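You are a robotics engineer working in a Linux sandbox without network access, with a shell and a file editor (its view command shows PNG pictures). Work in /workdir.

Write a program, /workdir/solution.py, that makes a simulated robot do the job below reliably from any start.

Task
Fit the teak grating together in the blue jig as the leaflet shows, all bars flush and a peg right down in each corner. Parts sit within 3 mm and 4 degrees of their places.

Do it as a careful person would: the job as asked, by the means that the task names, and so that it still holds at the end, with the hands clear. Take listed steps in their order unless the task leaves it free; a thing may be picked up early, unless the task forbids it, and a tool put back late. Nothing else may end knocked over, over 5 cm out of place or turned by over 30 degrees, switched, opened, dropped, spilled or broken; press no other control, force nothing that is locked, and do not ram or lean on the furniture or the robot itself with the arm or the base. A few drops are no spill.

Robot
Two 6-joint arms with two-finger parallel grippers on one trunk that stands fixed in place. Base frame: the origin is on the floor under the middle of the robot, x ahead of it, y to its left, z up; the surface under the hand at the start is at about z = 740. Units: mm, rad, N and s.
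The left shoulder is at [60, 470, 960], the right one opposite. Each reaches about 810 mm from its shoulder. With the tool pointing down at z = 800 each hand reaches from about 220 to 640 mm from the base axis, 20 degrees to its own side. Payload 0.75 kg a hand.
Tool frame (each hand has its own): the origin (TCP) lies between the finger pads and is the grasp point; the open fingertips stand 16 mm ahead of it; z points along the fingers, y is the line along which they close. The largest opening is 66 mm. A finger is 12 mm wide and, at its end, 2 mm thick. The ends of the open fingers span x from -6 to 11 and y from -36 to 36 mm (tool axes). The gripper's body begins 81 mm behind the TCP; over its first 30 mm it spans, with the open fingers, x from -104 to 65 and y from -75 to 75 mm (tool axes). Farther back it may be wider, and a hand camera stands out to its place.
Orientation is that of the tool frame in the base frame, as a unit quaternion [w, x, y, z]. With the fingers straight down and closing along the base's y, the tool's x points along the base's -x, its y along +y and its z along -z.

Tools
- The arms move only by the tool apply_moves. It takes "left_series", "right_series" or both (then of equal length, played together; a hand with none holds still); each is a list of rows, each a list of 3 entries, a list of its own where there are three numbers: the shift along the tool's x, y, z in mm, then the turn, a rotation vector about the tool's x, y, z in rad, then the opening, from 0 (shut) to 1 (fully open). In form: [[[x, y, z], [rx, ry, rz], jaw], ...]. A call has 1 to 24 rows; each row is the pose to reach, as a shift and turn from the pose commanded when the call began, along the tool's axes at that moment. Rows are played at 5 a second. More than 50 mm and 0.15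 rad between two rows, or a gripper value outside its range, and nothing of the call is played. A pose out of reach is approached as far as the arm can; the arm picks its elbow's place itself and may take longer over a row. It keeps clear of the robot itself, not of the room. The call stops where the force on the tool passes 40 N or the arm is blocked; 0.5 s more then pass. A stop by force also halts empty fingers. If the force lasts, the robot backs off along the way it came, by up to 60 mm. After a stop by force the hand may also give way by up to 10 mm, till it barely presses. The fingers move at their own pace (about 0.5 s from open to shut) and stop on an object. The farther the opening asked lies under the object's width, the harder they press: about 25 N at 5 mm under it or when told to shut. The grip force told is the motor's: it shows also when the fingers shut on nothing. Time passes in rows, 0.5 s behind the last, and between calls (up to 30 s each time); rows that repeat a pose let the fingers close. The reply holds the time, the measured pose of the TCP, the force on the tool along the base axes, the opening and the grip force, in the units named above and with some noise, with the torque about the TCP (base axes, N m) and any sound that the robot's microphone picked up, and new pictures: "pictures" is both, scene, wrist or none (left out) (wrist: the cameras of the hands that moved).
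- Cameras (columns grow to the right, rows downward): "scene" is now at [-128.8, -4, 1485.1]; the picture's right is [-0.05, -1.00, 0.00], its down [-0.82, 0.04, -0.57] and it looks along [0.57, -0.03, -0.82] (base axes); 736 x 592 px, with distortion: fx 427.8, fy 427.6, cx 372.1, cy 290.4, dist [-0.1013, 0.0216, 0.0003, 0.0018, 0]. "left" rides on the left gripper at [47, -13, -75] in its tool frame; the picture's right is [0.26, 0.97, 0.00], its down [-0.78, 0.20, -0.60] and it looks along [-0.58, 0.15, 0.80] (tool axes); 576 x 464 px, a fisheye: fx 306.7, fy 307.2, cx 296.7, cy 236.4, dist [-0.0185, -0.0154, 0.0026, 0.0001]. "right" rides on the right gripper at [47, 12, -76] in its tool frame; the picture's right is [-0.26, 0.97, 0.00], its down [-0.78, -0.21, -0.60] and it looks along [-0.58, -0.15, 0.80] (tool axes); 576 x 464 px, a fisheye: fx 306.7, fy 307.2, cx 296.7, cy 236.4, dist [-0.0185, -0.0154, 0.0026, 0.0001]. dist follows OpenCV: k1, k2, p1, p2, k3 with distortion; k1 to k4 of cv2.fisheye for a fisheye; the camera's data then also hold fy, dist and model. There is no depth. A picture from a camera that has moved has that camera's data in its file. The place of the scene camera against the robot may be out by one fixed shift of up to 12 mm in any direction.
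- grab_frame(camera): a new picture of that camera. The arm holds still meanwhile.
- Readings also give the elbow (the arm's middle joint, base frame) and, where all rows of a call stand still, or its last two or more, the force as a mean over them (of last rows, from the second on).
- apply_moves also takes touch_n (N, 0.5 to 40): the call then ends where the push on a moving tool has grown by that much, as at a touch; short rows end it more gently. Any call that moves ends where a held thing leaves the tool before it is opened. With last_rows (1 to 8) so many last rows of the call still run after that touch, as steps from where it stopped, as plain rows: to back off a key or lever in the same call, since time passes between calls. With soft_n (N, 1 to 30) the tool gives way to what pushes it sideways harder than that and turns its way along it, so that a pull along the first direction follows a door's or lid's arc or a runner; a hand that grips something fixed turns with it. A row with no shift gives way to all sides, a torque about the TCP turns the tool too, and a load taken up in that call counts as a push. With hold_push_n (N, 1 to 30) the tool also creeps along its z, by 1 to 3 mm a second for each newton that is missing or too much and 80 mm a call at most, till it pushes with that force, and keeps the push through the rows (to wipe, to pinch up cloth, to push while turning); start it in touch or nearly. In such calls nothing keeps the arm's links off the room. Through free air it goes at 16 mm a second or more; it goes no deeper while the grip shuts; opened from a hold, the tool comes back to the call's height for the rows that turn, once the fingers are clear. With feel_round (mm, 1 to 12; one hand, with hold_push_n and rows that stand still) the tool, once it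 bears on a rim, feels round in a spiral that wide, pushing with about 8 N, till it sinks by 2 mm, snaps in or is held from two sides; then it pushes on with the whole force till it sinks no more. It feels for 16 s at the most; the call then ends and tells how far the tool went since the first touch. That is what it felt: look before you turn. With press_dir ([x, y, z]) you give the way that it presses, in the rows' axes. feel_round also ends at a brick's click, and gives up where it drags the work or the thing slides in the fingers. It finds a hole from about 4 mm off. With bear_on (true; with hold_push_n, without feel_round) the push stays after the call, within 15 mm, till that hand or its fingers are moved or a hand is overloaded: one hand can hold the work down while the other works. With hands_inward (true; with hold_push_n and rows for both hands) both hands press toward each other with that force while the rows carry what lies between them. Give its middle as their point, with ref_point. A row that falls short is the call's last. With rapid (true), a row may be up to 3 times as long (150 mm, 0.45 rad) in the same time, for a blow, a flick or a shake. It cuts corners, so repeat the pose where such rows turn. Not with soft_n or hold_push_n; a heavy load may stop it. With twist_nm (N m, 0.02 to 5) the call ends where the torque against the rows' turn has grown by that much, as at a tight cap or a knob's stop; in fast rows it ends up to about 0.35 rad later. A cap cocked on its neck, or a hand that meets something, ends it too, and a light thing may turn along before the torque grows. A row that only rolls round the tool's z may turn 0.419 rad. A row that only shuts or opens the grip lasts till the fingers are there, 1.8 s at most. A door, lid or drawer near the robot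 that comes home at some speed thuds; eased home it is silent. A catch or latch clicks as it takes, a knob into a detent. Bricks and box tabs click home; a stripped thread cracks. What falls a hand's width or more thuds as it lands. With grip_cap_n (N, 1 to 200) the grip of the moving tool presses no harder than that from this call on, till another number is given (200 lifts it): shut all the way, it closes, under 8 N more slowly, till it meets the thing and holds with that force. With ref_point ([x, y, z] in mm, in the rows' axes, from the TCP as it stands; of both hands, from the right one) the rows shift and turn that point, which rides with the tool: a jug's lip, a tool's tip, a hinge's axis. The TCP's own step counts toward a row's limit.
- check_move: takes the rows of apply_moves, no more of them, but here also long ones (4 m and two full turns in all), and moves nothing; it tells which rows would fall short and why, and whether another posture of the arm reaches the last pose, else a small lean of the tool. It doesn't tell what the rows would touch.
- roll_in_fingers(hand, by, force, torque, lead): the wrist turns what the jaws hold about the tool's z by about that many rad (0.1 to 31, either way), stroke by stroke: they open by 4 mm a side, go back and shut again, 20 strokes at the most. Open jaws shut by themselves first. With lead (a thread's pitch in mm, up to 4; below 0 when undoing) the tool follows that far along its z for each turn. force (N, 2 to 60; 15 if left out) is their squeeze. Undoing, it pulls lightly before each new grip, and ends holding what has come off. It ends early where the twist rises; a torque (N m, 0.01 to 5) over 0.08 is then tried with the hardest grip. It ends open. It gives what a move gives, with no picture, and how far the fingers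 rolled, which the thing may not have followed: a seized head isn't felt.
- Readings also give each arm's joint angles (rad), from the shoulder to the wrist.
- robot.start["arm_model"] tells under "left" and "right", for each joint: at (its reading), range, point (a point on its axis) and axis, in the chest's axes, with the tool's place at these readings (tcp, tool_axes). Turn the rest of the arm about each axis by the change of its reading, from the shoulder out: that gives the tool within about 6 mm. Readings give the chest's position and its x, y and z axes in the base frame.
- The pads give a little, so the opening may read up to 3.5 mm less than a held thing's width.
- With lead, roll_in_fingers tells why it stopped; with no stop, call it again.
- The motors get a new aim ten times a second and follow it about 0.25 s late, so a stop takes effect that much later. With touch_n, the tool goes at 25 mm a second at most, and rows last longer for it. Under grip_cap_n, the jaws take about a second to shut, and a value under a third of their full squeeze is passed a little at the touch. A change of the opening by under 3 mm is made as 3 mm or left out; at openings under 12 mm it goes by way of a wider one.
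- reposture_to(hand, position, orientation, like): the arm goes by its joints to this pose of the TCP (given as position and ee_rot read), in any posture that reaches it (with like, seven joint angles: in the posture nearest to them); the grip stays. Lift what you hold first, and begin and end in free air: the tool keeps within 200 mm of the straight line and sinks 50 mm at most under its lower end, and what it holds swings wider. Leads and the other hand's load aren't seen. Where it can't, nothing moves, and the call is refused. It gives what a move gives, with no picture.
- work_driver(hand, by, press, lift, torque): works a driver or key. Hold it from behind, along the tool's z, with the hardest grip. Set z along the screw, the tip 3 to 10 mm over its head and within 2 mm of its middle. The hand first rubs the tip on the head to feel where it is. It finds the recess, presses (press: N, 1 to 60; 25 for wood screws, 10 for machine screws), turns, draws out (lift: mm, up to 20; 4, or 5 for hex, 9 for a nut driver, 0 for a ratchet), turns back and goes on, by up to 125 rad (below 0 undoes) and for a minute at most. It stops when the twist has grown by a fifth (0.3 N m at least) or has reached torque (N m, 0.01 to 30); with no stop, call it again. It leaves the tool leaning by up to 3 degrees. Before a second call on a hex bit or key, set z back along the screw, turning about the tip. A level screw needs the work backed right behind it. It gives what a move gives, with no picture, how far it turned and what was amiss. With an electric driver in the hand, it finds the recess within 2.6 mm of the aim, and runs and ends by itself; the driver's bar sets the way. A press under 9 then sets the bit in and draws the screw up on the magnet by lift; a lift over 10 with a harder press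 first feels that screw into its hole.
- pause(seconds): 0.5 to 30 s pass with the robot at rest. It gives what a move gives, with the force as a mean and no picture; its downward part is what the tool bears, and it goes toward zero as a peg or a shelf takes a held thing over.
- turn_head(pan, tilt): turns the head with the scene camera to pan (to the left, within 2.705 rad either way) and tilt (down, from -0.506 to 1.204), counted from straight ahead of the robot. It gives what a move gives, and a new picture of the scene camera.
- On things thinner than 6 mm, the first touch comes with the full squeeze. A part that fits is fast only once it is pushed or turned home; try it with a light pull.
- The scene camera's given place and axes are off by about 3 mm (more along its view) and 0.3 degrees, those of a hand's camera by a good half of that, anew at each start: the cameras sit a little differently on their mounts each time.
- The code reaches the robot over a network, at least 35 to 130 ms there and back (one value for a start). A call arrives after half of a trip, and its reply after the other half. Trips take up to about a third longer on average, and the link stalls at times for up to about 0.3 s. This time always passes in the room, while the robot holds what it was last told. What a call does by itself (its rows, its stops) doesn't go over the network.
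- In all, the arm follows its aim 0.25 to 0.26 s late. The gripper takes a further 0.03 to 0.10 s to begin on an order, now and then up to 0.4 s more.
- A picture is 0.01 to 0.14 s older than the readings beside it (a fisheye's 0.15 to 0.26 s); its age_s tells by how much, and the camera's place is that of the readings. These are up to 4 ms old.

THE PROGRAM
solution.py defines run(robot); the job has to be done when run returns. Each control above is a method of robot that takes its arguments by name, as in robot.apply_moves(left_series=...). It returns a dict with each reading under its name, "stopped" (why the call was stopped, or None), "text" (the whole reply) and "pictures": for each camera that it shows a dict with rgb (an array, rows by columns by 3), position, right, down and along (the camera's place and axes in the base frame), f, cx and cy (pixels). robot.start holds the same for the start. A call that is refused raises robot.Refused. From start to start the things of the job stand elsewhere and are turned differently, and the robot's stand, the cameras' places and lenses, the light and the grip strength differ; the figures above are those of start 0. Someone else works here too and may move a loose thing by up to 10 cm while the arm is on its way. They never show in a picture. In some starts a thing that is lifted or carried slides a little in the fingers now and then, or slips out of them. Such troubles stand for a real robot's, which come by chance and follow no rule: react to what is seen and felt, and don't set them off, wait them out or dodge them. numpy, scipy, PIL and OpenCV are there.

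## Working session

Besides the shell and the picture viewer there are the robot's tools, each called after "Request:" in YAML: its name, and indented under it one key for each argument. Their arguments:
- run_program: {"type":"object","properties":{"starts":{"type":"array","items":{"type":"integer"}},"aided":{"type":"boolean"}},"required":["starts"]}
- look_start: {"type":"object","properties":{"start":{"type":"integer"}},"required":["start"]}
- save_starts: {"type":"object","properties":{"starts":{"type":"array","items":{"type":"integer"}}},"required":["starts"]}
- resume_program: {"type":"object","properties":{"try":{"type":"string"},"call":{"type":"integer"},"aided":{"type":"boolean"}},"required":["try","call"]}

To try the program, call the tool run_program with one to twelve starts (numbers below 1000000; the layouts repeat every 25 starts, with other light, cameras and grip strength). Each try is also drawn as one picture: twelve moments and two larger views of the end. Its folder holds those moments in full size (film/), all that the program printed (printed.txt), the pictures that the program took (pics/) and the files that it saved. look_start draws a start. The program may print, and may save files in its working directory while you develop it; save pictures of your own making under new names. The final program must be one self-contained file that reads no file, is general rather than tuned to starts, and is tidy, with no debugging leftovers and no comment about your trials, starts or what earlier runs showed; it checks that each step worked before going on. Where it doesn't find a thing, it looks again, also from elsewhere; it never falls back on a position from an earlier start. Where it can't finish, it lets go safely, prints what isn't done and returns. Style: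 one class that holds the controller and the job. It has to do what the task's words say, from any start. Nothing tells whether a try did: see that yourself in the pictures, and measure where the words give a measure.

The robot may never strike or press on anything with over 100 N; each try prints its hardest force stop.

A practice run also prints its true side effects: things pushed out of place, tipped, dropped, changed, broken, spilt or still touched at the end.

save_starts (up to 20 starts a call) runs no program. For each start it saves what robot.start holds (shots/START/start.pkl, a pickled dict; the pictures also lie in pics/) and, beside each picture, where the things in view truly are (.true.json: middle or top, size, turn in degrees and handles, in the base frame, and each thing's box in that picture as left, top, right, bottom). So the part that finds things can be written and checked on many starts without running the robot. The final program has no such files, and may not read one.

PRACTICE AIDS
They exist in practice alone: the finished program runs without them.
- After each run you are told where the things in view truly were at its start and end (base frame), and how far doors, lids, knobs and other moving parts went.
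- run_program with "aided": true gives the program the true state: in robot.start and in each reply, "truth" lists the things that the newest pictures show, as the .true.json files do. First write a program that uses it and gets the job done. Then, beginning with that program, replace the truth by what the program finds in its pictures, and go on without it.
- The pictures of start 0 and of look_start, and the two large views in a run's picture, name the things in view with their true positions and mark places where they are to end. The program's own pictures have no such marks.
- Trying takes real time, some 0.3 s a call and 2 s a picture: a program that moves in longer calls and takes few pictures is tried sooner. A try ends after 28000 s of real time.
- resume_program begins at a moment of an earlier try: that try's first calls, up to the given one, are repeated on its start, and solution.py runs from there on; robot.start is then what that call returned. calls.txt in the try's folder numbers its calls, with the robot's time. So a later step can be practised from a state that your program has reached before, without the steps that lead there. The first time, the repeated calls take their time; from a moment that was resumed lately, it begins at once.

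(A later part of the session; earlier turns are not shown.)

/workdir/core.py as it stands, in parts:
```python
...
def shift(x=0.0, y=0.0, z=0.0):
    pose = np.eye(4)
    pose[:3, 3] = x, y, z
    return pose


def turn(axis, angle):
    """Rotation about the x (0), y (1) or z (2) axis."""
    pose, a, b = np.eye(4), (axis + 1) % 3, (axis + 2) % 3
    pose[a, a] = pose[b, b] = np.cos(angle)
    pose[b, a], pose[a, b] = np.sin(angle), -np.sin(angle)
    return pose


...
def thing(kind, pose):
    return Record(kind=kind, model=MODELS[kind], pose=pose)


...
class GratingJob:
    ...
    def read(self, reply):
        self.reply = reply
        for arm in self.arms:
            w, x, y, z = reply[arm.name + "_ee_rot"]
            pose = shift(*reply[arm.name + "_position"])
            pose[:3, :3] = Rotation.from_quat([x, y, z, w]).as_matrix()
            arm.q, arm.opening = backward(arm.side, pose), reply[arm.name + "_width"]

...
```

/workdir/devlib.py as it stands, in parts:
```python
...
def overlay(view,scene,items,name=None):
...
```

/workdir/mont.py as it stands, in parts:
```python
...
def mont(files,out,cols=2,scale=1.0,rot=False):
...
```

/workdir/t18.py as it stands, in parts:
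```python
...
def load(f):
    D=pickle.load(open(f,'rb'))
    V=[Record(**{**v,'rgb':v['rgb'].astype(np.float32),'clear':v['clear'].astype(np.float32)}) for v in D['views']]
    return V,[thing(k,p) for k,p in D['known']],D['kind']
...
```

```bash
cd /workdir; cat devlib.py devrun.py devstress.py lg.sh build.py ed.py; ls runs
```

```text
import pickle
np.set_printoptions(linewidth=200,suppress=True,precision=1)
LOG=open('log.txt','w')
def log(*a): print(*a,file=LOG,flush=True)
def tw(t): return np.r_[t[:3],np.degrees(t[3:])]
def overlay(view,scene,items,name=None):
    im=cv2.resize(view.rgb[...,::-1].astype(np.uint8),None,fx=1.5,fy=1.5,interpolation=cv2.INTER_CUBIC)
    for it in items:
        c=outline(view,scene,it,4)
        if c is None: continue
        seek_edges(c,3); off=((c.seen-c.pixel)*c.normal).sum(1)
        for u,o,k in zip(c.pixel,off,c.found):
            cv2.circle(im,tuple((((u+.5)*1.5-.5)*16).astype(int).tolist()),16,(0,255,0) if k and abs(o)<.8 else (0,255,255) if k else (0,0,255),-1,cv2.LINE_AA,4)
    im=cv2.rotate(im,cv2.ROTATE_180) if view.fisheye else im
    if name: cv2.putText(im,name,(5,20),0,.7,(0,255,255),2); cv2.imwrite(name+'.jpg',im)
    return im
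MAXT=8
class Dev(GratingJob):
    n=0; stops=0; troubles=0; calls=0; phase=''; cur=None; ms=[]; nr=0; legs=0; seats=0; events=[]
    def read(s,reply):
        s.calls+=1; super().read(reply)
        if reply['stopped']:
            s.stops+='left the tool' not in reply['stopped']
            log('   !!STOP',reply['stopped'][:70],reply['time_s'],'call',s.calls-1)
        if s.stops>5: raise SystemExit
    def look(s,arm,*a,**k):
        c0=s.tool(arm); g0=arm.held and arm.grip; v=super().look(arm,*a,**k); s.n+=1; name=f'l{s.n:03d}'
        overlay(v,s.scene(),[i for i in s.scene() if np.linalg.norm(i.pose[:3,3]-v.pose[:3,3])<380],name)
        p=s.cur.part if s.cur else None
        log('     ',name,f"t{s.reply['time_s']:.0f}",'cam',tw(difference(s.tool(arm),c0)),f'jig {s.jig.met}/{s.jig.in_sight}',p and f'part {p.met}/{p.in_sight}',tw(to_twist(inverse(TIP)@arm.grip@inverse(g0)@TIP)) if arm.held else '')
        return v
    def aim(s,arm,goal,points,height,tol,*a):
        s.ms=[]; super().aim(arm,goal,points,height,tol,*a); s.miss(arm,goal,points)
        log('      aim',tol,np.array(s.ms),'h',round((carry(s.tool(arm),points)-carry(goal,points))[:,2].mean(),1))
    def miss(s,*a):
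        m=super().miss(*a); s.ms.append(m); return m
    def seat(s,*a):
        s.seats+=1; return super().seat(*a)
    def take(s,plan):
        s.legs+=1; s.cur=plan; h=inverse(plan.hold.face)@plan.hold.pose@TIP; w=s.approach(plan.arm,plan.hold,plan.part,plan.part.pose,plan.hold.leans)
        log('TAKE',len(s.fitted),plan.part.kind,plan.part.pose[:3,3],'roll',roll_of(plan.part),plan.arm.name,'final' if plan.final else 'STAGE' if plan.release is plan.rest else 'TIP','cost',round(plan.cost,1),'at',h[:3,3],'pitch',round(np.arctan2(h[0,2]+h[1,2],-h[2,2]),2),'w',plan.hold.width,'lean',round((plan.part.pose@w.tool)[2,1],2),'call',s.calls-1,f"t{s.reply['time_s']:.0f}")
        super().take(plan); log('  took opening',plan.arm.opening,tw(to_twist(inverse(TIP)@plan.arm.grip@plan.hold.pose@TIP)))
    def bring(s,*a):
        try: super().bring(*a)
        except RuntimeError as e:
            log('TROUBLE',e,'at',s.cur.part.pose[:3,3],'call',s.calls-1); s.troubles+=1
            if s.troubles>MAXT: raise SystemExit
            raise
    def truth(s,kind,point):
        T=[t for t in s.reply.get('truth',[]) if kind.split()[-1] in t['name'] and np.linalg.norm(np.array(t['centre'][:2])-point[:2])<200 and not any(np.linalg.norm(f.pose[:3,3]-t['centre'])<16 for f in s.fitted)]
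        return [(t['centre'],t['yaw'],t['tilt']) for t in T]
    def look_round(s,arm,point,angles):
        if len(angles)==2: return super().look_round(arm,point,angles)
        s.nr+=1; s.sr+=1
        if s.sr>5: raise SystemExit
        V=super().look_round(arm,point,angles); log('ROUND',s.nr,np.array(point),s.truth(s.skind,np.array(point)))
        pickle.dump(dict(views=[{**vars(v),'rgb':v.rgb.astype(np.uint8),'clear':v.clear.astype(np.float16)} for v in V],known=[(i.kind,i.pose) for i in s.scene()],kind=s.skind),open(f'round{s.nr}.pkl','wb')); return V
    def search(s,kind,place):
        s.skind=kind; s.sr=0; log('SEARCH',kind,s.last_seen,'missing',s.missing(kind)); F=super().search(kind,place)
        log('FOUND',[(p.pose[:3,3].round(),Rotation.from_matrix(p.pose[:3,:3]).as_euler('ZYX',degrees=True).round(),f'{p.met}/{p.in_sight}') for p in F]); return F
    def drag(s,plan,part):
        s.cur=Record(part=part); log('DRAG',part.kind,part.pose[:3,3],plan.arm.name,plan.step,'pitch',round(np.arccos(-plan.pose[2,2]),2),'cost',round(plan.cost,1),'call',s.calls-1); super().drag(plan,part)
    def show_load(s,arm):
        log('SHOW'); super().show_load(arm)
    def note(s,tag,a,place,part=None):
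        pose=s.tool(a)@a.grip if a.held else part.pose; e=ends((a.held or part).kind); o=unit((place[:3,3]-shoulder(a.side))*[1,1,0]); B=np.array([o,[-o[1],o[0],0],[0,0,1]])
        log('   ',tag,((carry(pose,e)-carry(place,e))@B.T).ravel(),'F',(B@s.reply[a.name+'_force']).round(),*([f'{part.met}/{part.in_sight} dist {distance_from(part,place):.1f}'] if part else []))
def run(robot):
    J=Dev(robot)
    try: J.run()
    except SystemExit: print('gave up')
    finally: print('legs',J.legs,'seats',J.seats,'troubles',J.troubles,'fitted',len(J.fitted))
MAXT=30
class Stress(Dev):
    hit=-1; mode=None; P=(0.25,0.15,0.15)
    def take(s,plan):
        super().take(plan); s.mode=None; arm=plan.arm
        if s.hit==len(s.fitted): return
        s.mode=s.rng.choice(['lift','way','place',''],p=[*s.P,1-sum(s.P)])
        if s.mode=='lift':
            part=arm.held; a0=s.rng.uniform(.6,.95)*s.rng.choice([-1,1])*(0.3 if part.kind=='peg' else 1)
            for a in (a0,-a0,a0*.7,-a0*.7,0):
                pose=shift(z=5)@part.pose@turn(0,a)@inverse(arm.grip)
                if np.isfinite(s.strain(arm,pose,s.obstacles(part),[66])[0]): break
            t=s.tool(arm); s.move(arm,*[t@from_twist(to_twist(inverse(t)@pose)*k/8) for k in range(1,9)]); s.drop(arm,f'lift {a:.1f}')
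    def drop(s,arm,why):
        s.hit=len(s.fitted); s.mode=None; log('DROP',why,arm.held.pose[:3,3]); arm.held=None
        s.set_jaw(arm,min(66,arm.opening+16)); s.set_jaw(arm,0); raise RuntimeError('dropped')
    def move(s,arm,*poses,**how):
        if arm.held and s.mode in('way','place'):
            n=len(poses) if s.mode=='place' else max(1,int(len(poses)*s.rng.uniform(.3,.95)))
            super().move(arm,*poses[:n]); s.drop(arm,s.mode)
        return super().move(arm,*poses,**how)
def run(robot):
    J=Stress(robot); J.rng=np.random.default_rng(int(robot.start['pictures']['scene']['rgb'].sum())+SEED)
    try: J.run()
    except SystemExit: print('gave up')
    finally: print('legs',J.legs,'seats',J.seats,'troubles',J.troubles,'fitted',len(J.fitted))
SEED=0
grep -h "TAKE\|TROUBLE\|FOUND\|ROUND\|DROP\|DRAG\|SHOW\|left \[\|left  \[\|STOP" runs/$1/log.txt | sed -e 's/array//g; s/  */ /g; s/\[ /[/g; s/\. / /g; s/\.,/,/g; s/\.\]/]/g; s/\.0\b//g; s/ F \[[^]]*\]//; s/long frame rail/LR/; s/short frame rail/SR/; s/long bearer/LB/; s/cross slat/CS/' | cut -c1-${2:-190}
import sys,glob
core=''.join(open(f).read() for f in sorted(glob.glob('src/[a-z]_*.py')))
open('core.py','w').write(core)
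open('solution.py','w').write(core+''.join('\n\n'+open(f).read() for f in sys.argv[1:]))
def sub(path, old, new):
    s=open(path).read(); assert s.count(old)==1,(path,old,s.count(old)); open(path,'w').write(s.replace(old,new))
def between(path, a, b, new):
    s=open(path).read(); assert s.count(a)==1,(a,s.count(a)); i=s.index(a); j=s.index(b,i); open(path,'w').write(s[:i]+new+s[j:])
A='src/a_geom.py'; B='src/b_parts.py'; C='src/c_vision.py'; F='src/f_job.py'; D='src/d_search.py'; G='src/d_zgrips.py'; E='src/e_arm.py'
002_start1
003_start0
004_start0
005_start0
005_start2
006_start0
007_start0
008_start1
009_start0
009_start1
009_start10
009_start11
009_start2
009_start3
009_start4
009_start5
009_start6
009_start7
009_start8
009_start9
010_start0
011_start0
012_start0
013_start0
014_start2
015_start0
016_start0
016_start8
017_start0
018_start0
019_start0
019_start1
020_start0
021_start0
022_start27
022_start28
022_start29
022_start30
022_start31
022_start32
023_start2
023_start8
024_start8
025_start2
025_start4
026_start25
026_start26
026_start33
026_start34
```

```bash
cd /workdir; cat t18.py t19.py t20.py t23.py mont.py; ls runs/026_start25 | head -30
```

```text
from core import *
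import pickle,sys
from mont import mont
def load(f):
    D=pickle.load(open(f,'rb'))
    V=[Record(**{**v,'rgb':v['rgb'].astype(np.float32),'clear':v['clear'].astype(np.float32)}) for v in D['views']]
    return V,[thing(k,p) for k,p in D['known']],D['kind']
if __name__=='__main__':
    V,K,kind=load(sys.argv[1])
    mont([v.rgb[...,::-1].astype(np.uint8) for v in V],'v/m1.jpg',2,1.2,True)
from t18 import *
import core
np.set_printoptions(linewidth=200,suppress=True,precision=1)
V,K,kind=load(sys.argv[1])
ob=core.oblongs; fb=core.fit_bar
def ob2(ev,*a):
    r=ob(ev,*a); c=np.round((np.mean([v.pose[:2,3] for v in V],0)+[100,0]-GRID_START)/2).astype(int)
    cv2.imwrite('v/m1.jpg',cv2.resize(ev[max(c[0]-130,0):c[0]+130,max(c[1]-180,0):c[1]+180][::-1,::-1]*255,None,fx=2,fy=2))
    print([(round(float(s),2),p[:2,3].round(),round(np.degrees(heading(p[:,0])))) for s,_,p in r[:8]]); return r
def fb2(V,k,p,K):
    b=fb(V,k,p,K); print(p[:2,3],settled(kind,p,K)[2,3].round(),'->',b.pose[:3,3],Rotation.from_matrix(b.pose[:3,:3]).as_euler('ZYX',degrees=True),b.met,b.in_sight,overlaps(b,K)); return b
core.oblongs=ob2; core.fit_bar=fb2
core.find_bars(V,[kind],K)
from t18 import *
import time
np.set_printoptions(linewidth=200,suppress=True,precision=1)
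for f in sys.argv[1:]:
    V,K,kind=load(f); t=time.time()
    F=find_pegs(V,K) if kind=='peg' else find_bars(V,[kind],K)
    print(f[5:],kind,[(b.pose[:3,3].round(),Rotation.from_matrix(b.pose[:3,:3]).as_euler('ZYX',degrees=True).round(),b.met,b.in_sight) for b in F],f'{time.time()-t:.0f}s')
from core import *
import json,sys,glob
from PIL import Image
from mont import mont
np.set_printoptions(linewidth=200,suppress=True,precision=1)
def pic(f):
    J=json.load(open(f[:-4]+'.json')); J=J.get('camera',J) if isinstance(J.get('camera'),dict) else J; J['rgb']=np.array(Image.open(f).convert('RGB')); return J
def draw(v,box):
    im=v.rgb[...,::-1].astype(np.uint8).copy(); pose,half=box
    for u in project(v,carry(pose,cage(-half,half,14))[cage(-half,half,14)[:,0]==-half[0]]): cv2.circle(im,tuple(u.round().astype(int).tolist()),1,(0,0,255),-1)
    return im
if __name__=='__main__':
  ims=[]
  for r in sys.argv[1:]:
    f=sorted(glob.glob(f'runs/{r}/pics/*_scene.png'))[1]; v=make_view(pic(f)); j=find_jig(v); box=find_leaflet(v,j)
    foot=box[0]@shift(-100,0,-120); print(r,j.pose[:2,3],foot[:3,3],np.degrees(heading(foot[:,0])).round(),box[1]); ims.append(draw(v,box)[20:330,130:600])
  mont(ims,'v/m1.jpg',2,1.5)
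import sys,cv2,numpy as np
def mont(files,out,cols=2,scale=1.0,rot=False):
    ims=[]
    for f in files:
        im=cv2.imread(f) if isinstance(f,str) else f
        if rot: im=cv2.rotate(im,cv2.ROTATE_180)
        im=cv2.resize(im,None,fx=scale,fy=scale,interpolation=cv2.INTER_CUBIC)
        if isinstance(f,str): cv2.putText(im,f.split('/')[-1],(5,18),0,0.55,(0,255,255),1)
        ims.append(im)
    h=max(i.shape[0] for i in ims); w=max(i.shape[1] for i in ims)
    ims=[cv2.copyMakeBorder(i,0,h-i.shape[0],0,w-i.shape[1],0) for i in ims]
    while len(ims)%cols: ims.append(np.zeros_like(ims[0]))
    cv2.imwrite(out,np.vstack([np.hstack(ims[i:i+cols]) for i in range(0,len(ims),cols)]))
if __name__=='__main__':
    mont(sys.argv[5:],sys.argv[1],int(sys.argv[2]),float(sys.argv[3]),int(sys.argv[4]))
calls.txt
film
film.png
l001.jpg
l002.jpg
l003.jpg
l004.jpg
l005.jpg
l006.jpg
l007.jpg
l008.jpg
l009.jpg
l010.jpg
l011.jpg
l012.jpg
l013.jpg
l014.jpg
l015.jpg
l016.jpg
l017.jpg
l018.jpg
l019.jpg
l020.jpg
l021.jpg
l022.jpg
l023.jpg
l024.jpg
l025.jpg
l026.jpg
l027.jpg
```

```bash
cd /workdir; bash lg.sh 026_start25 170; cat runs/026_start25/printed.txt | tail -30
```

```text
TAKE 0 LR [551.7 469.5 750 ] roll 0 left STAGE cost 8.6 at [-99.5 0 0.6] pitch 0.05 w 30 lean 0 call 18 t65
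DROP place [469.9 -53.9 790.7]
TROUBLE dropped at [469.9 -53.9 790.7] call 27
ROUND 1 [469.9 -53.9] [([465, -65, 770], 87, 0)]
FOUND [(([470, -61, 770]), ([87, 0, 0]), '873/924')]
TAKE 0 LR [470.3 -61.3 770 ] roll 0 right final cost 3.9 at [-95.5 0 1.2] pitch 0.45 w 30 lean 0 call 36 t127
 left [0.1 -0.2 -0.6 -0.2 -0.1 0.1] 345/389 dist 1.1
TAKE 1 LR [573.6 223.1 750 ] roll 0 left final cost 1 at [-47.5 0 0.9] pitch 0.25 w 30 lean 0 call 73 t202
DROP lift -0.9 [569.6 223.4 789.9]
TROUBLE dropped at [569.6 223.4 789.9] call 82
ROUND 2 [570.1 227.7] [([564, 221, 750], 5, 0)]
FOUND [(([570, 224, 750]), ([5, -0, 0]), '881/948')]
TAKE 1 LR [570.4 224.4 750 ] roll 0 left final cost 1 at [-47.5 0 0.9] pitch 0.25 w 30 lean 0 call 91 t250
 left [0 0.2 -1 0.2 0.4 -0.5] 447/601 dist 1.3
TAKE 2 LB [372.3 258.8 750 ] roll 0 left final cost 6.4 at [-95.5 0 1.2] pitch 0.45 w 18 lean 0 call 115 t304
DROP lift 0.7 [373.3 258.7 793.9]
TROUBLE dropped at [373.3 258.7 793.9] call 127
ROUND 3 [628.6 521.9] [([619, 510, 750], -23, 0)]
FOUND [(([626, 514, 750]), ([156, 0, 0]), '814/853')]
TAKE 2 LB [625.9 513.7 750 ] roll 0 left final cost 8.2 at [-95.5 0 1.2] pitch 0.45 w 18 lean -0 call 139 t381
 left [-0.4 -1 -0.2 0.2 -0.3 -0.5] 219/245 dist 1.5
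ROUND 4 [341.2 266.5] [([338, 261, 750], 60, 0)]
FOUND [(([345, 264, 750]), ([60, -0, -0]), '719/762')]
TAKE 3 LB [345.1 263.5 750 ] roll 0 left final cost 2.4 at [-43.8 0 1.4] pitch 0.62 w 18 lean -0 call 184 t494
 !!STOP stopped in row 6 (left hand): the held thing left the tool; the comman 522.7 call 193
TROUBLE it slipped out of the fingers at [336.1 207.7 760.1] call 194
ROUND 5 [357.9 241 ] [([354, 234, 750], -53, 0)]
FOUND [(([360, 237, 750]), ([127, -0, -0]), '805/830')]
TAKE 3 LB [360.2 236.8 750 ] roll 0 left final cost 3.9 at [-45.5 0 1.2] pitch 0.45 w 18 lean -0 call 204 t554
DROP place [492.6 -54.8 792.5]
TROUBLE dropped at [492.6 -54.8 792.5] call 215
ROUND 6 [492.6 -54.8] [([490, -60, 762], 90, 0)]
FOUND [(([495, -57, 762]), ([90, 0, -1]), '619/696')]
TAKE 4 SR [408 -380.7 750 ] roll 0 right STAGE cost 6.4 at [-49.5 0 0.6] pitch 0.05 w 30 lean -0 call 225 t626
DROP lift 0.8 [409 -375.9 794.8]
TROUBLE dropped at [409 -375.9 794.8] call 235
ROUND 7 [396.4 -382.1] [([394, -382, 750], -95, 0), ([573, -386, 750], -85, 0)]
FOUND [(([399, -380, 750]), ([84, -0, 0]), '613/633')]
TAKE 4 SR [399.1 -380.4 750 ] roll 0 right STAGE cost 6.5 at [-49.5 0 0.6] pitch 0.05 w 30 lean 0 call 245 t678
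 left [1.1 0.5 1.4 0.8 0.8 0.1] 313/322 dist 2.9
TAKE 4 SR [439.3 -15.4 782.7] roll 0 left final cost 1.6 at [-49.5 0 0.6] pitch 0.05 w 30 lean -0.07 call 274 t741
 left [-0.5 -0.7 0.3 -0.5 -0.7 0.3] 145/158 dist 0.9
TAKE 5 SR [584.3 -384.8 750 ] roll 0 right final cost 1.8 at [-49.5 0 0.6] pitch 0.05 w 30 lean 0 call 296 t791
DROP way [542.5 -206.2 792.5]
TROUBLE dropped at [542.5 -206.2 792.5] call 305
ROUND 8 [551.9 -244.7] [([547, -246, 750], -177, 0)]
FOUND [(([552, -243, 750]), ([3, 0, 0]), '461/544')]
TAKE 5 SR [551.6 -243 750 ] roll 0 right final cost 7.6 at [0.5 0 0.6] pitch 0.05 w 30 lean 0.18 call 314 t840
 left [-0.1 0.4 0.4 -0.3 0.2 0.2] 140/142 dist 0.7
TAKE 6 CS [517 -413.4 750 ] roll 0 right final cost 3.9 at [-45.5 0 1.2] pitch 0.45 w 18 lean 0 call 334 t886
SHOW
 left [0.1 -0 0.2 -0 -0.1 0.1] 62/96 dist 0.2
TROUBLE it does not lie as it was put at [520.5 17.9 762.2] call 373
ROUND 9 [520.5 17.9] [([515, 15, 762], -180, 0)]
FOUND [(([519, 19, 764]), ([-180, 0, 0]), '106/135')]
TAKE 6 CS [519.4 19.1 763.9] roll 0 left final cost 3.1 at [-47.5 0 0.9] pitch 0.25 w 18 lean -0 call 379 t999
TROUBLE it is not where it was at [518.8 19.2 763.9] call 381
ROUND 10 [518.8 19.2] [([515, 15, 762], -180, 0)]
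FOUND [(([519, 19, 764]), ([0, -0, 91]), '102/120')]
TAKE 6 CS [519.4 19.3 763.5] roll 1 left TIP cost 9.5 at [-47.5 0 0.9] pitch 0.25 w 20 lean 0.03 call 391 t1039
DROP place [628.7 470 775.9]
TROUBLE dropped at [628.7 470 775.9] call 400
ROUND 11 [636 472.9] [([626, 462, 750], -179, 0)]
FOUND [(([632, 465, 750]), ([0, -0, 0]), '680/705')]
TAKE 6 CS [632.1 465.5 750 ] roll 0 left final cost 2.3 at [-47.5 0 0.9] pitch 0.25 w 18 lean 0 call 409 t1110
SHOW
 left [-1.2 0.8 1.6 -0.3 -0.1 0.8] 65/88 dist 2.5
TROUBLE it does not lie as it was put at [520.1 18.7 763.2] call 447
ROUND 12 [520.1 18.7] [([516, 15, 762], -180, 0)]
FOUND [(([519, 19, 764]), ([-180, 0, 2]), '123/148')]
TAKE 6 CS [519.5 18.6 764.1] roll 0 left final cost 3.2 at [-47.5 0 0.9] pitch 0.25 w 18 lean -0.03 call 454 t1219
TROUBLE it is not where it was at [519.1 17.3 764.1] call 456
ROUND 13 [519.1 17.3] [([516, 15, 762], -180, 0)]
FOUND [(([519, 19, 764]), ([180, 0, 1]), '117/142')]
TAKE 6 CS [519.2 18.6 763.8] roll 0 left final cost 3.1 at [-47.5 0 0.9] pitch 0.25 w 18 lean -0.01 call 466 t1261
TROUBLE it is not where it was at [518.8 17.3 763.8] call 468
ROUND 14 [518.8 17.3] [([516, 15, 762], -180, 0)]
FOUND [(([518, 19, 764]), ([-0, -0, -3]), '118/145')]
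TAKE 6 CS [517.7 19 764.4] roll 0 left final cost 3.2 at [-47.5 0 0.9] pitch 0.25 w 18 lean -0.05 call 478 t1303
TROUBLE it is not where it was at [518.5 17.1 764.4] call 480
ROUND 15 [518.5 17.1] [([516, 15, 762], -180, 0)]
FOUND [(([519, 19, 764]), ([180, 0, 1]), '122/142')]
TAKE 6 CS [518.6 18.6 763.8] roll 0 left final cost 3.2 at [-47.5 0 0.9] pitch 0.25 w 18 lean -0.02 call 490 t1353
SHOW
SHOW
 left [-0.7 0.2 0.3 -0.7 0.3 1 ] 77/89 dist 1.5
TAKE 7 CS [468.1 -422.3 750 ] roll 0 right final cost 1.4 at [-47.5 0 0.9] pitch 0.25 w 18 lean -0 call 556 t1484
DROP way [566.3 -102.1 807 ]
TROUBLE dropped at [566.3 -102.1 807 ] call 566
ROUND 16 [566.3 -102.1] [([566, -104, 781], -161, 90)]
FOUND [(([571, -102, 781]), ([19, 0, 90]), '257/275')]
TAKE 7 CS [570.9 -101.8 781 ] roll 1 right TIP cost 6.1 at [-49.5 -0 0.6] pitch 0.05 w 20 lean -0 call 575 t1537
 left [0.1 -0 0 0.1 0 0 ] 0/352 dist 0.1
TROUBLE it does not lie as it was put at [629.3 -498.5 750 ] call 594
ROUND 17 [629.7 -511.4] [([627, -511, 749], 175, 90), ([752, -430, 750], -46, 0)]
FOUND [(([631, -512, 749]), ([174, 0, -90]), '577/627')]
TAKE 7 CS [630.9 -512.5 749 ] roll 1 right TIP cost 6 at [-49.5 -0 0.6] pitch 0.05 w 20 lean -0 call 600 t1633
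 left [-0.1 0.1 0.1 -0.1 -0.3 -0.2] 17/354 dist 0.4
TROUBLE it does not lie as it was put at [629.9 -511.3 749.9] call 620
ROUND 18 [634.7 -505.4] [([630, -504, 750], 164, 0), ([752, -430, 750], -46, 0)]
FOUND [(([634, -505, 750]), ([163, 0, 0]), '669/743')]
TAKE 7 CS [633.9 -505.1 750 ] roll 0 right final cost 0.9 at [-47.5 0 0.9] pitch 0.25 w 18 lean -0 call 626 t1724
 left [0.1 0.1 -0.8 0.2 0.2 -1 ] 72/75 dist 1.1
TAKE 8 CS [332.6 -274.6 750 ] roll 0 right final cost 1 at [-49.5 0 0.6] pitch 0.05 w 18 lean 0 call 656 t1787
DROP place [517.7 -82 794.3]
TROUBLE dropped at [517.7 -82 794.3] call 666
ROUND 19 [517.7 -82 ] [([514, -82, 767], 0, 35)]
ROUND 20 [576.5 -13.4] [([514, -82, 767], 0, 35)]
ROUND 21 [448.9 -13.4] [([514, -82, 767], 0, 35)]
ROUND 22 [576.5 -181.2] [([514, -82, 767], 0, 35)]
ROUND 23 [448.9 -181.2] [([514, -82, 767], 0, 35)]
long frame rail: dropped
long frame rail: dropped
long bearer: dropped
long bearer: it slipped out of the fingers
long bearer: dropped
short frame rail: dropped
short frame rail: dropped
cross slat: it does not lie as it was put
cross slat: it is not where it was
cross slat: dropped
cross slat: it does not lie as it was put
cross slat: it is not where it was
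cross slat: it is not where it was
cross slat: it is not where it was
cross slat: dropped
cross slat: it does not lie as it was put
cross slat: it does not lie as it was put
cross slat: dropped
gave up
legs 26 seats 24 troubles 18 fitted 8
```

```bash
cd /workdir; bash lg.sh 026_start34 170; cat runs/026_start34/printed.txt | tail -30
```

```text
TAKE 0 LR [462.9 329 750 ] roll 0 left final cost 9.2 at [-100 1.3 4.2] pitch 0.45 w 31.2 lean -0 call 17 t64
 left [-0.1 -0 0.2 0.1 0.1 -0.6] 327/372 dist 0.9
TAKE 1 LR [509.4 413.7 750 ] roll 0 left final cost 0.4 at [-49.5 0 0.6] pitch 0.05 w 30 lean -0 call 49 t137
DROP lift 0.7 [504.6 413.6 789.9]
TROUBLE dropped at [504.6 413.6 789.9] call 60
ROUND 1 [504 431.7] [([496, 432, 750], 2, 0)]
FOUND [(([505, 430, 750]), ([2, -0, 0]), '933/1016')]
TAKE 1 LR [504.6 429.6 750 ] roll 0 left final cost 0.4 at [-49.5 0 0.6] pitch 0.05 w 30 lean 0 call 69 t184
 left [0.1 0.2 -1.3 -0.2 -0.1 -0.1] 488/545 dist 1.6
TAKE 2 LB [530.8 552.6 750 ] roll 0 left final cost 1.9 at [-99.5 0 0.6] pitch 0.05 w 18 lean 0 call 91 t235
DROP lift -0.7 [529.8 550.6 793.8]
TROUBLE dropped at [529.8 550.6 793.8] call 102
ROUND 2 [532.4 544 ] [([525, 545, 750], -151, 0)]
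FOUND [(([534, 542, 750]), ([29, -0, -0]), '952/1003')]
TAKE 2 LB [534.1 542.1 750 ] roll 0 left final cost 1.9 at [-99.5 0 0.6] pitch 0.05 w 18 lean -0 call 111 t286
 left [0.5 0.4 -0.5 0.1 0 0.2] 433/478 dist 1.3
TAKE 3 LB [464.6 249.3 750 ] roll 0 left final cost 0.5 at [-49.5 0 0.6] pitch 0.05 w 18 lean -0 call 133 t339
 left [0.6 0.5 -1.2 0 -0.1 0.4] 425/463 dist 1.7
TAKE 4 SR [406.7 -272.8 750 ] roll 0 right STAGE cost 6.3 at [-49.5 0 0.6] pitch 0.05 w 30 lean 0 call 154 t393
DROP place [441.6 -9 805.1]
TROUBLE dropped at [441.6 -9 805.1] call 165
ROUND 3 [441.6 -9 ] [([471, -8, 773], -90, 90)]
FOUND [(([478, -10, 773]), ([90, 3, 90]), '144/150')]
TAKE 4 SR [478.4 -9.6 772.6] roll 1 left TIP cost 6.7 at [-49.5 0 0.6] pitch 0.05 w 20 lean 0 call 176 t467
 left [0 1.5 0.5 0.1 4.5 -0.3] 356/368 dist 5
TAKE 4 SR [618.1 586.2 750.1] roll 0 left final cost 1.4 at [-49.5 0 0.6] pitch 0.05 w 30 lean -0.02 call 200 t524
 left [-0.2 -0.7 0.1 -0.3 -0.6 0.3] 147/152 dist 0.8
TAKE 5 SR [597 -246.1 750 ] roll 0 right final cost 1.8 at [-49.5 0 0.6] pitch 0.05 w 30 lean 0 call 229 t580
 left [-0.8 0.2 0 -0.9 0.1 -0.1] 166/223 dist 1
TAKE 6 CS [502.5 -250.5 750 ] roll 0 right STAGE cost 6.3 at [-49.5 0 0.6] pitch 0.05 w 18 lean 0 call 251 t627
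 left [0 0 0 0 0 0] 0/0 dist 0
TROUBLE it does not lie as it was put at [441.2 -2.5 782 ] call 272
ROUND 4 [441.2 -2.5] [([433, 0, 782], 90, 0)]
FOUND [(([442, 40, 779]), ([89, 2, 93]), '109/126')]
TAKE 6 CS [442.1 39.9 778.6] roll 1 left TIP cost 7.2 at [-49.5 -0 0.6] pitch 0.05 w 20 lean -0.06 call 280 t724
DROP lift -0.7 [440.9 42.7 813.5]
TROUBLE dropped at [440.9 42.7 813.5] call 289
ROUND 5 [440.9 42.7] [([426, 2, 782], 96, 0)]
FOUND [(([433, -1, 782]), ([95, -0, 0]), '197/225')]
TAKE 6 CS [433.3 -0.7 782 ] roll 0 left final cost 1.6 at [-49.5 0 0.6] pitch 0.05 w 18 lean -0 call 299 t778
 left [-0.6 -0.2 0.2 -0.9 0.2 0.4] 85/87 dist 1.1
TAKE 7 CS [459.4 -293.7 750 ] roll 0 right STAGE cost 5.3 at [-49.5 0 0.6] pitch 0.05 w 18 lean -0 call 320 t835
 left [0 0 0 0 0 0] 0/0 dist 0
TROUBLE it does not lie as it was put at [441.2 -2.5 782 ] call 347
ROUND 6 [441.2 -2.5] [([434, 0, 782], -90, 0)]
FOUND [(([441, 8, 781]), ([91, -2, 93]), '87/102')]
TAKE 7 CS [441.3 8.4 780.6] roll 1 left TIP cost 5.8 at [-49.5 -0 0.6] pitch 0.05 w 20 lean -0.05 call 355 t940
DROP lift -0.7 [442 7.8 814.2]
TROUBLE dropped at [442 7.8 814.2] call 364
ROUND 7 [442 7.8] [([463, 5, 771], -89, 67)]
ROUND 8 [448.4 22 ] [([463, 5, 771], -89, 67)]
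ROUND 9 [304.5 22 ] [([463, 5, 771], -89, 67)]
ROUND 10 [448.4 -131 ] [([323, -282, 750], -97, 0), ([463, 5, 771], -89, 67)]
ROUND 11 [592.3 22 ] [([463, 5, 771], -89, 67)]
FOUND [(([470, 3, 772]), ([91, 7, 83]), '102/136')]
TAKE 7 CS [470.4 3 772.3] roll 1 right STAGE cost 11.3 at [-49.5 -0 0.6] pitch 0.05 w 20 lean -0.13 call 397 t1142
TROUBLE it is not where it was at [470.4 3 772.3] call 399
ROUND 12 [470.4 3 ] [([463, 5, 771], -89, 67)]
ROUND 13 [448.4 22 ] [([463, 5, 771], -89, 67)]
ROUND 14 [592.3 22 ] [([463, 5, 771], -89, 67)]
FOUND [(([470, 3, 773]), ([91, 6, 82]), '123/153')]
TAKE 7 CS [470.5 3.4 773.5] roll 1 left TIP cost 9.6 at [2.5 0 0.9] pitch 0.25 w 20 lean 0.13 call 416 t1250
 left [0.4 0.7 -0 0.4 0.4 -0 ] 344/357 dist 0.9
TAKE 7 CS [619 583.8 750 ] roll 0 left final cost 0.3 at [-49.5 0 0.6] pitch 0.05 w 18 lean -0 call 436 t1327
SHOW
 left [-0.7 -0.8 0.5 -0.5 -0.9 0.2] 74/74 dist 1.3
TAKE 8 CS [328.8 -284.9 750 ] roll 0 right final cost 2.9 at [-43.8 0 1.4] pitch 0.62 w 18 lean 0 call 477 t1411
 left [0.5 0.3 -0.5 0.5 0.3 0.1] 59/76 dist 0.8
TAKE 9 CS [704.1 -339.6 750 ] roll 0 right final cost 11.4 at [-47.5 0 0.9] pitch 0.25 w 18 lean 0.33 call 499 t1461
DROP way [566.5 -90.1 803 ]
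TROUBLE dropped at [566.5 -90.1 803 ] call 508
ROUND 15 [566.5 -90.1] [([573, -47, 782], 165, 180)]
FOUND [(([582, -49, 781]), ([165, 0, 179]), '253/272')]
TAKE 9 CS [582 -49.2 780.8] roll 2 right TIP cost 16.6 at [-47.5 0 0.9] pitch 0.25 w 18 lean 0.2 call 517 t1515
 !!STOP stopped in row 5 (right hand): the held thing left the tool; the comma 1593 call 535
 left [-0.2 0.1 -0 -0.2 0 0 ] 1/373 dist 0.2
TROUBLE it does not lie as it was put at [627 -413 749] call 541
ROUND 16 [626.6 -399.4] [([621, -394, 749], -173, 90)]
FOUND [(([629, -399, 749]), ([7, -0, 90]), '605/646')]
TAKE 9 CS [628.7 -398.6 749 ] roll 1 right TIP cost 7.5 at [-49.5 -0 0.6] pitch 0.05 w 20 lean -0 call 547 t1633
 left [-0.7 0.1 -0 -0.7 -0.1 -0 ] 3/367 dist 0.7
TROUBLE it does not lie as it was put at [626.4 -398.1 750 ] call 569
ROUND 17 [627.3 -411.9] [([622, -406, 749], -176, 90)]
FOUND [(([630, -411, 749]), ([4, -0, 90]), '590/651')]
TAKE 9 CS [630 -411.2 749 ] roll 1 right TIP cost 7.5 at [-49.5 -0 0.6] pitch 0.05 w 20 lean -0 call 575 t1727
 left [1.3 7.2 0.3 0.7 -0.8 0.1] 332/364 dist 8.2
TAKE 9 CS [628.8 -407.2 750.2] roll 0 right final cost 2.3 at [-47.5 0 0.9] pitch 0.25 w 18 lean 0.01 call 597 t1794
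SHOW
 left [-0.4 -0 -0 -0.5 -0.1 0.4] 57/73 dist 0.7
TAKE 10 peg [316.1 7.1 755 ] roll 0 left final cost 0 at [0 0 6] pitch 0.2 w 10 lean 0 call 638 t1884
DROP lift -0.3 [309.5 6.4 802.8]
TROUBLE dropped at [309.5 6.4 802.8] call 650
ROUND 18 [309.5 6.4] [([303, 183, 755], -48, 0), ([307, 148, 755], 71, 0), ([298, 26, 745], 107, 90), ([309, 39, 755], -141, 0)]
FOUND [(([305, 23, 745]), ([16, 90, 0]), '85/93')]
TAKE 10 peg [304.5 23.3 745 ] roll 0 left final cost 5.5 at [0 0 6] pitch 0.78 w 10 lean 0 call 659 t1935
TROUBLE it is not where it was at [304.2 23.4 745 ] call 662
ROUND 19 [304.2 23.4] [([303, 183, 755], -48, 0), ([307, 148, 755], 71, 0), ([298, 26, 745], 107, 90), ([309, 39, 755], -141, 0)]
FOUND [(([304, 34, 755]), ([-0, -0, -0]), '12/20')]
TAKE 10 peg [304.2 34.1 755 ] roll 0 left final cost 0.4 at [0 0 6] pitch 0.2 w 10 lean -0 call 675 t1978
TROUBLE the fingers did not shut on it at [304.2 34.1 755 ] call 689
ROUND 20 [304.2 34.1] [([303, 183, 755], -48, 0), ([307, 148, 755], 71, 0), ([298, 26, 745], 107, 90), ([309, 39, 755], -141, 0)]
FOUND [(([304, 23, 745]), ([16, 90, 0]), '111/117')]
TAKE 10 peg [304 22.9 745 ] roll 0 left final cost 5.5 at [0 0 6] pitch 0.78 w 10 lean 0 call 699 t2022
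TROUBLE it is not where it was at [304.1 23.7 745 ] call 703
ROUND 21 [304.1 23.7] [([303, 183, 755], -48, 0), ([307, 148, 755], 71, 0), ([298, 26, 745], 107, 90), ([309, 39, 755], -141, 0)]
ROUND 22 [304.5 22 ] [([303, 183, 755], -48, 0), ([307, 148, 755], 71, 0), ([298, 26, 745], 107, 90), ([309, 39, 755], -141, 0)]
FOUND [(([356, 136, 745]), ([-0, 90, 0]), '25/28')]
long frame rail: dropped
long bearer: dropped
short frame rail: dropped
cross slat: it does not lie as it was put
cross slat: dropped
cross slat: it does not lie as it was put
cross slat: dropped
cross slat: it is not where it was
cross slat: dropped
cross slat: it does not lie as it was put
cross slat: it does not lie as it was put
peg: dropped
solution.py:1615: UserWarning: Gimbal lock detected. Setting third angle to zero since it is not possible to uniquely determine all angles.
  if not self.install(kind, self.jig.pose @ place):
peg: it is not where it was
peg: the fingers did not shut on it
peg: it is not where it was
peg: out of reach
Not fitted: peg, peg, peg, peg
legs 28 seats 22 troubles 15 fitted 10
```

```bash
cd /workdir; cat > t24.py <<'E'
from t18 import *
import core
np.set_printoptions(linewidth=200,suppress=True,precision=1)
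src=open('devlib.py').read(); exec(src[src.index('def overlay'):src.index('MAXT')])
if __name__=='__main__':
    V,K,kind=load(sys.argv[1]); jig=K[0]
    x,y,z,yaw=map(float,sys.argv[2:6])
    part=thing(kind,jig.pose@shift(x,y,z)@turn(2,np.radians(yaw)))
    ims=[overlay(v,K+[part],[part]) for v in V]
    mont(ims,'v/m1.jpg',2,0.9)
E
python t24.py runs/026_start34/round4.pkl 0 81 42 0; grep -n -A12 "TAKE 6 CS \[ *502" runs/026_start34/log.txt | cut -c1-170 | tail -8; grep -B8 "it does not lie" runs/026_start34/log.txt | head -9 | cut -c1-170
```

```text
      aim 1.0 [0.6 0.6] h 4.2
    aimed [0.9 0.1 4.  0.8 0.2 4.4] F [-1.  1.  3.]
    lower [ 0.3  0.2 -0.2  0.2  0.3  0.1] F [-16.   0.   5.]
      l087 t661 cam [-0.3 -0.5 -0.  -0.3  0.3 -0.1] jig 266/280 part 94/120 [-0.1 -0.2 -2.9 -0.  -0.3  0. ]
    down  [-0.3 -0.   2.6 -0.3 -0.1  3. ] F [-15.   2.   4.]
      l088 t668 cam [ 0.7  0.4  0.2  0.   0.  -0. ] jig 502/519 part 0/0 
      l089 t675 cam [0.9 0.3 0.6 0.2 0.1 0.1] jig 130/137 part 0/0 
    left  [0. 0. 0. 0. 0. 0.] F [-21.  -4.   0.] 0/0 dist 0.0
TROUBLE it does not lie as it was put at [441.2  -2.5 782. ] call 272Traceback (most recent call last):
  File "/workdir/t24.py", line 4, in <module>
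    src=open('devlib.py').read(); exec(src[src.index('def overlay'):src.index('MAXT')])
                                                                    ~~~~~~~~~^^^^^^^^
ValueError: substring not found
```

View /workdir/v/m1.jpg

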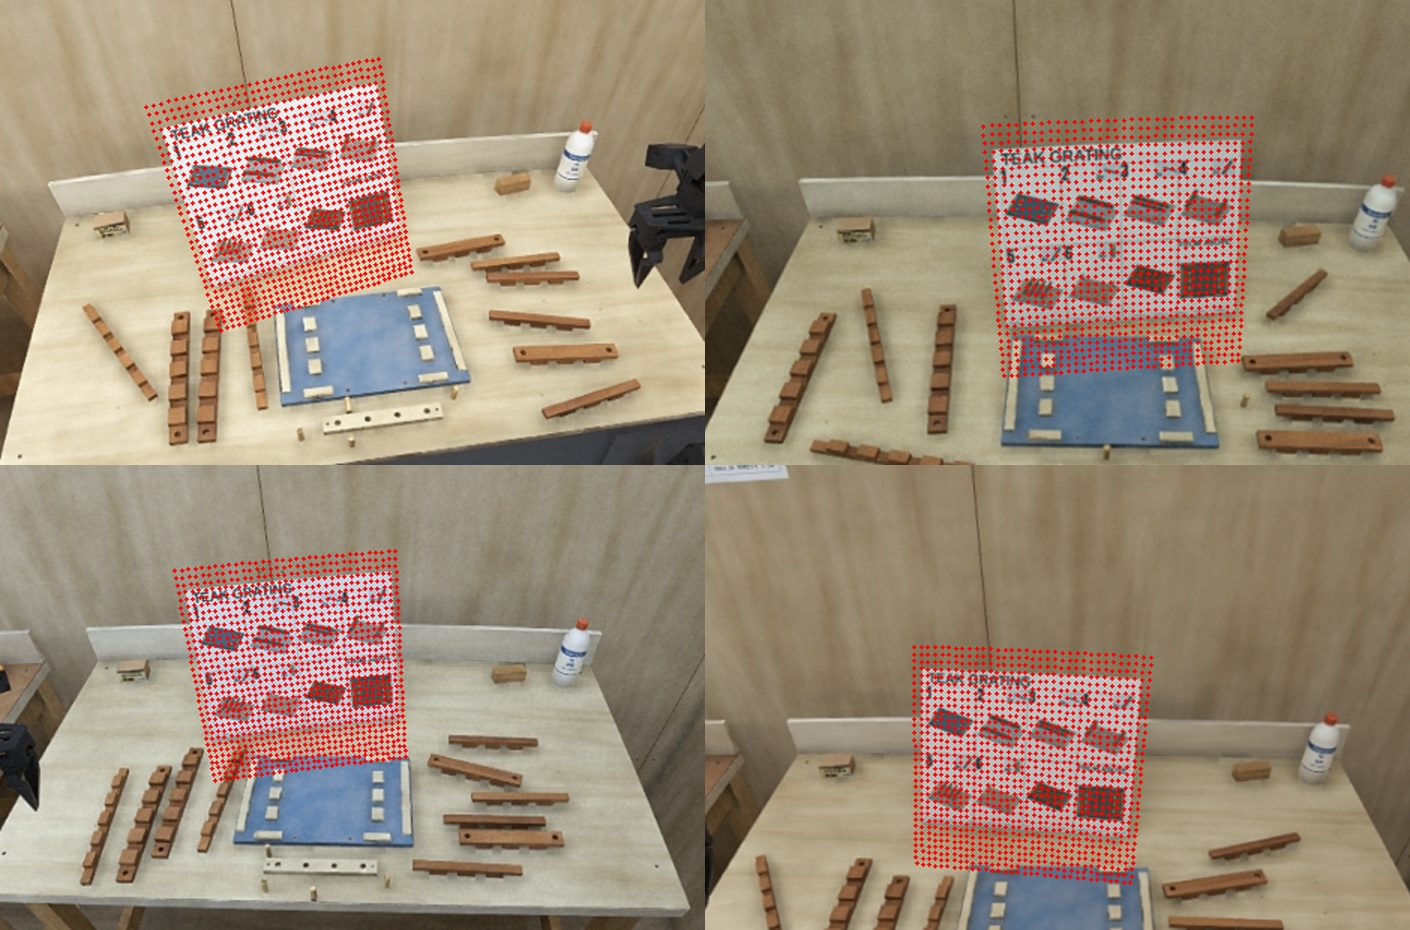

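```bash
cd /workdir; sed -i "s/src.index('MAXT')/src.index('    return im')+14/" t24.py; python t24.py runs/026_start34/round4.pkl 0 81 42 0
```

```text
(no output)
```

View /workdir/v/m1.jpg

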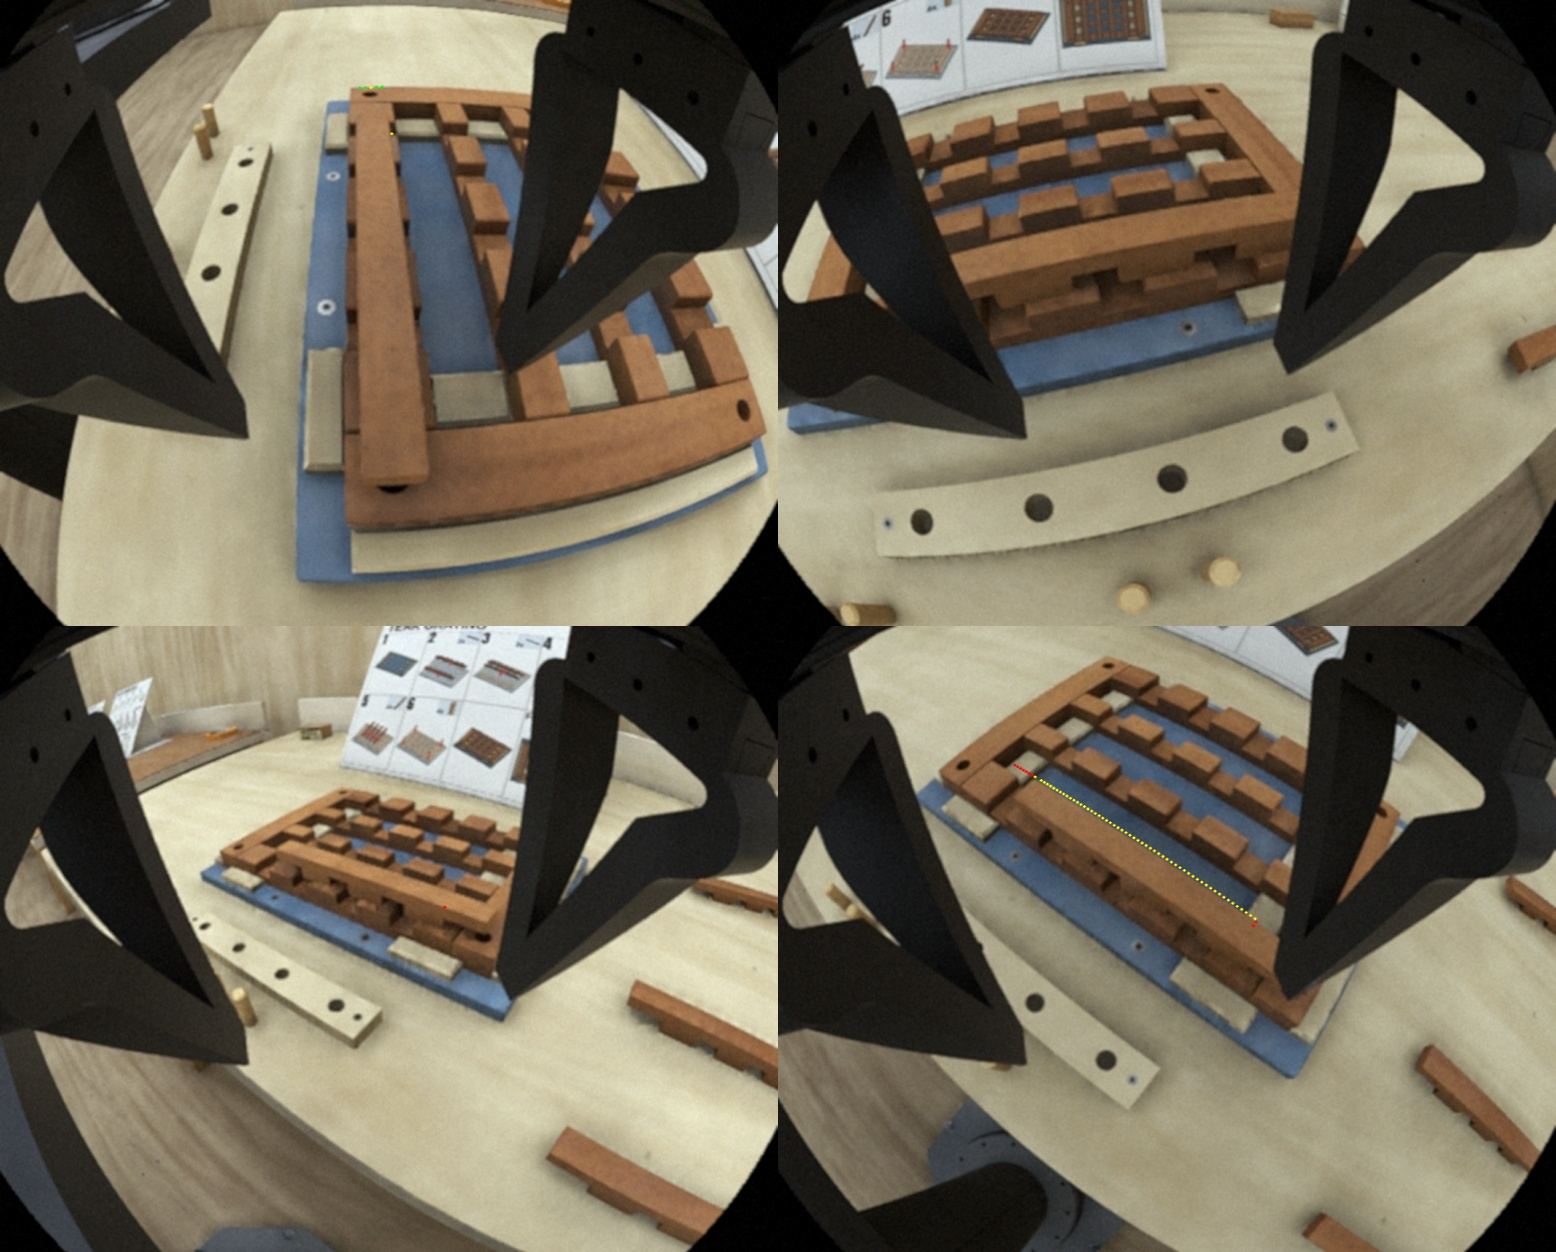

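```bash
cd /workdir; python t24.py runs/026_start25/round9.pkl 75 0 22 90; grep -B14 "it does not lie" runs/026_start25/log.txt | head -15 | cut -c1-170
```

```text
      l119 t938 cam [-0.1  0.6  0.8  0.  -0.1  0. ] jig 41/97 part 266/282 [ 0.7 -0.2 -0.1 -0.3 -1.  -0.2]
      l120 t944 cam [2.3 1.7 0.8 0.1 0.1 0. ] jig 87/114 part 104/104 [-0.2  0.   0.1 -0.   0.1 -0. ]
      aim 2.0 [1.2 1.2] h 3.5
      l121 t946 cam [0.2 0.1 0.3 0.1 0.  0. ] jig 62/102 part 84/84 [-0. -0. -0.  0.  0.  0.]
      aim 1.0 [0.7 0.7] h 4.4
    aimed [ 1.6 -0.3 13.9  1.6 -0.3 15. ] F [3. 1. 3.]
    lower [ 0.  -0.8  7.9  0.3 -0.6  8.3] F [-11.  -3.   4.]
    push  [ 0.  -1.   3.9  0.6 -0.5  6.2] F [20.  4. -3.]
    glide [ 0.8 -1.2 -1.5  1.  -1.  -0.7] F [-19.  -5.   6.]
      l122 t952 cam [-0.4 -0.   0.2  0.1  0.1  0.1] jig 51/110 part 15/15 [-0.4  0.  -0.1 -0.1 -0.2 -0.1]
    down  [ 0.6 -1.1 -1.1  1.3 -0.5  0. ] F [-19.  -5.   6.]
      l123 t964 cam [ 3.2  1.6  0.9  0.2 -0.  -0. ] jig 131/158 part 38/41 
      l124 t971 cam [2.8 1.8 1.7 0.1 0.2 0. ] jig 280/293 part 25/60 
    left  [ 0.1 -0.   0.2 -0.  -0.1  0.1] F [19.  2. -2.] 62/96 dist 0.2
TROUBLE it does not lie as it was put at [520.5  17.9 762.2] call 373
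```

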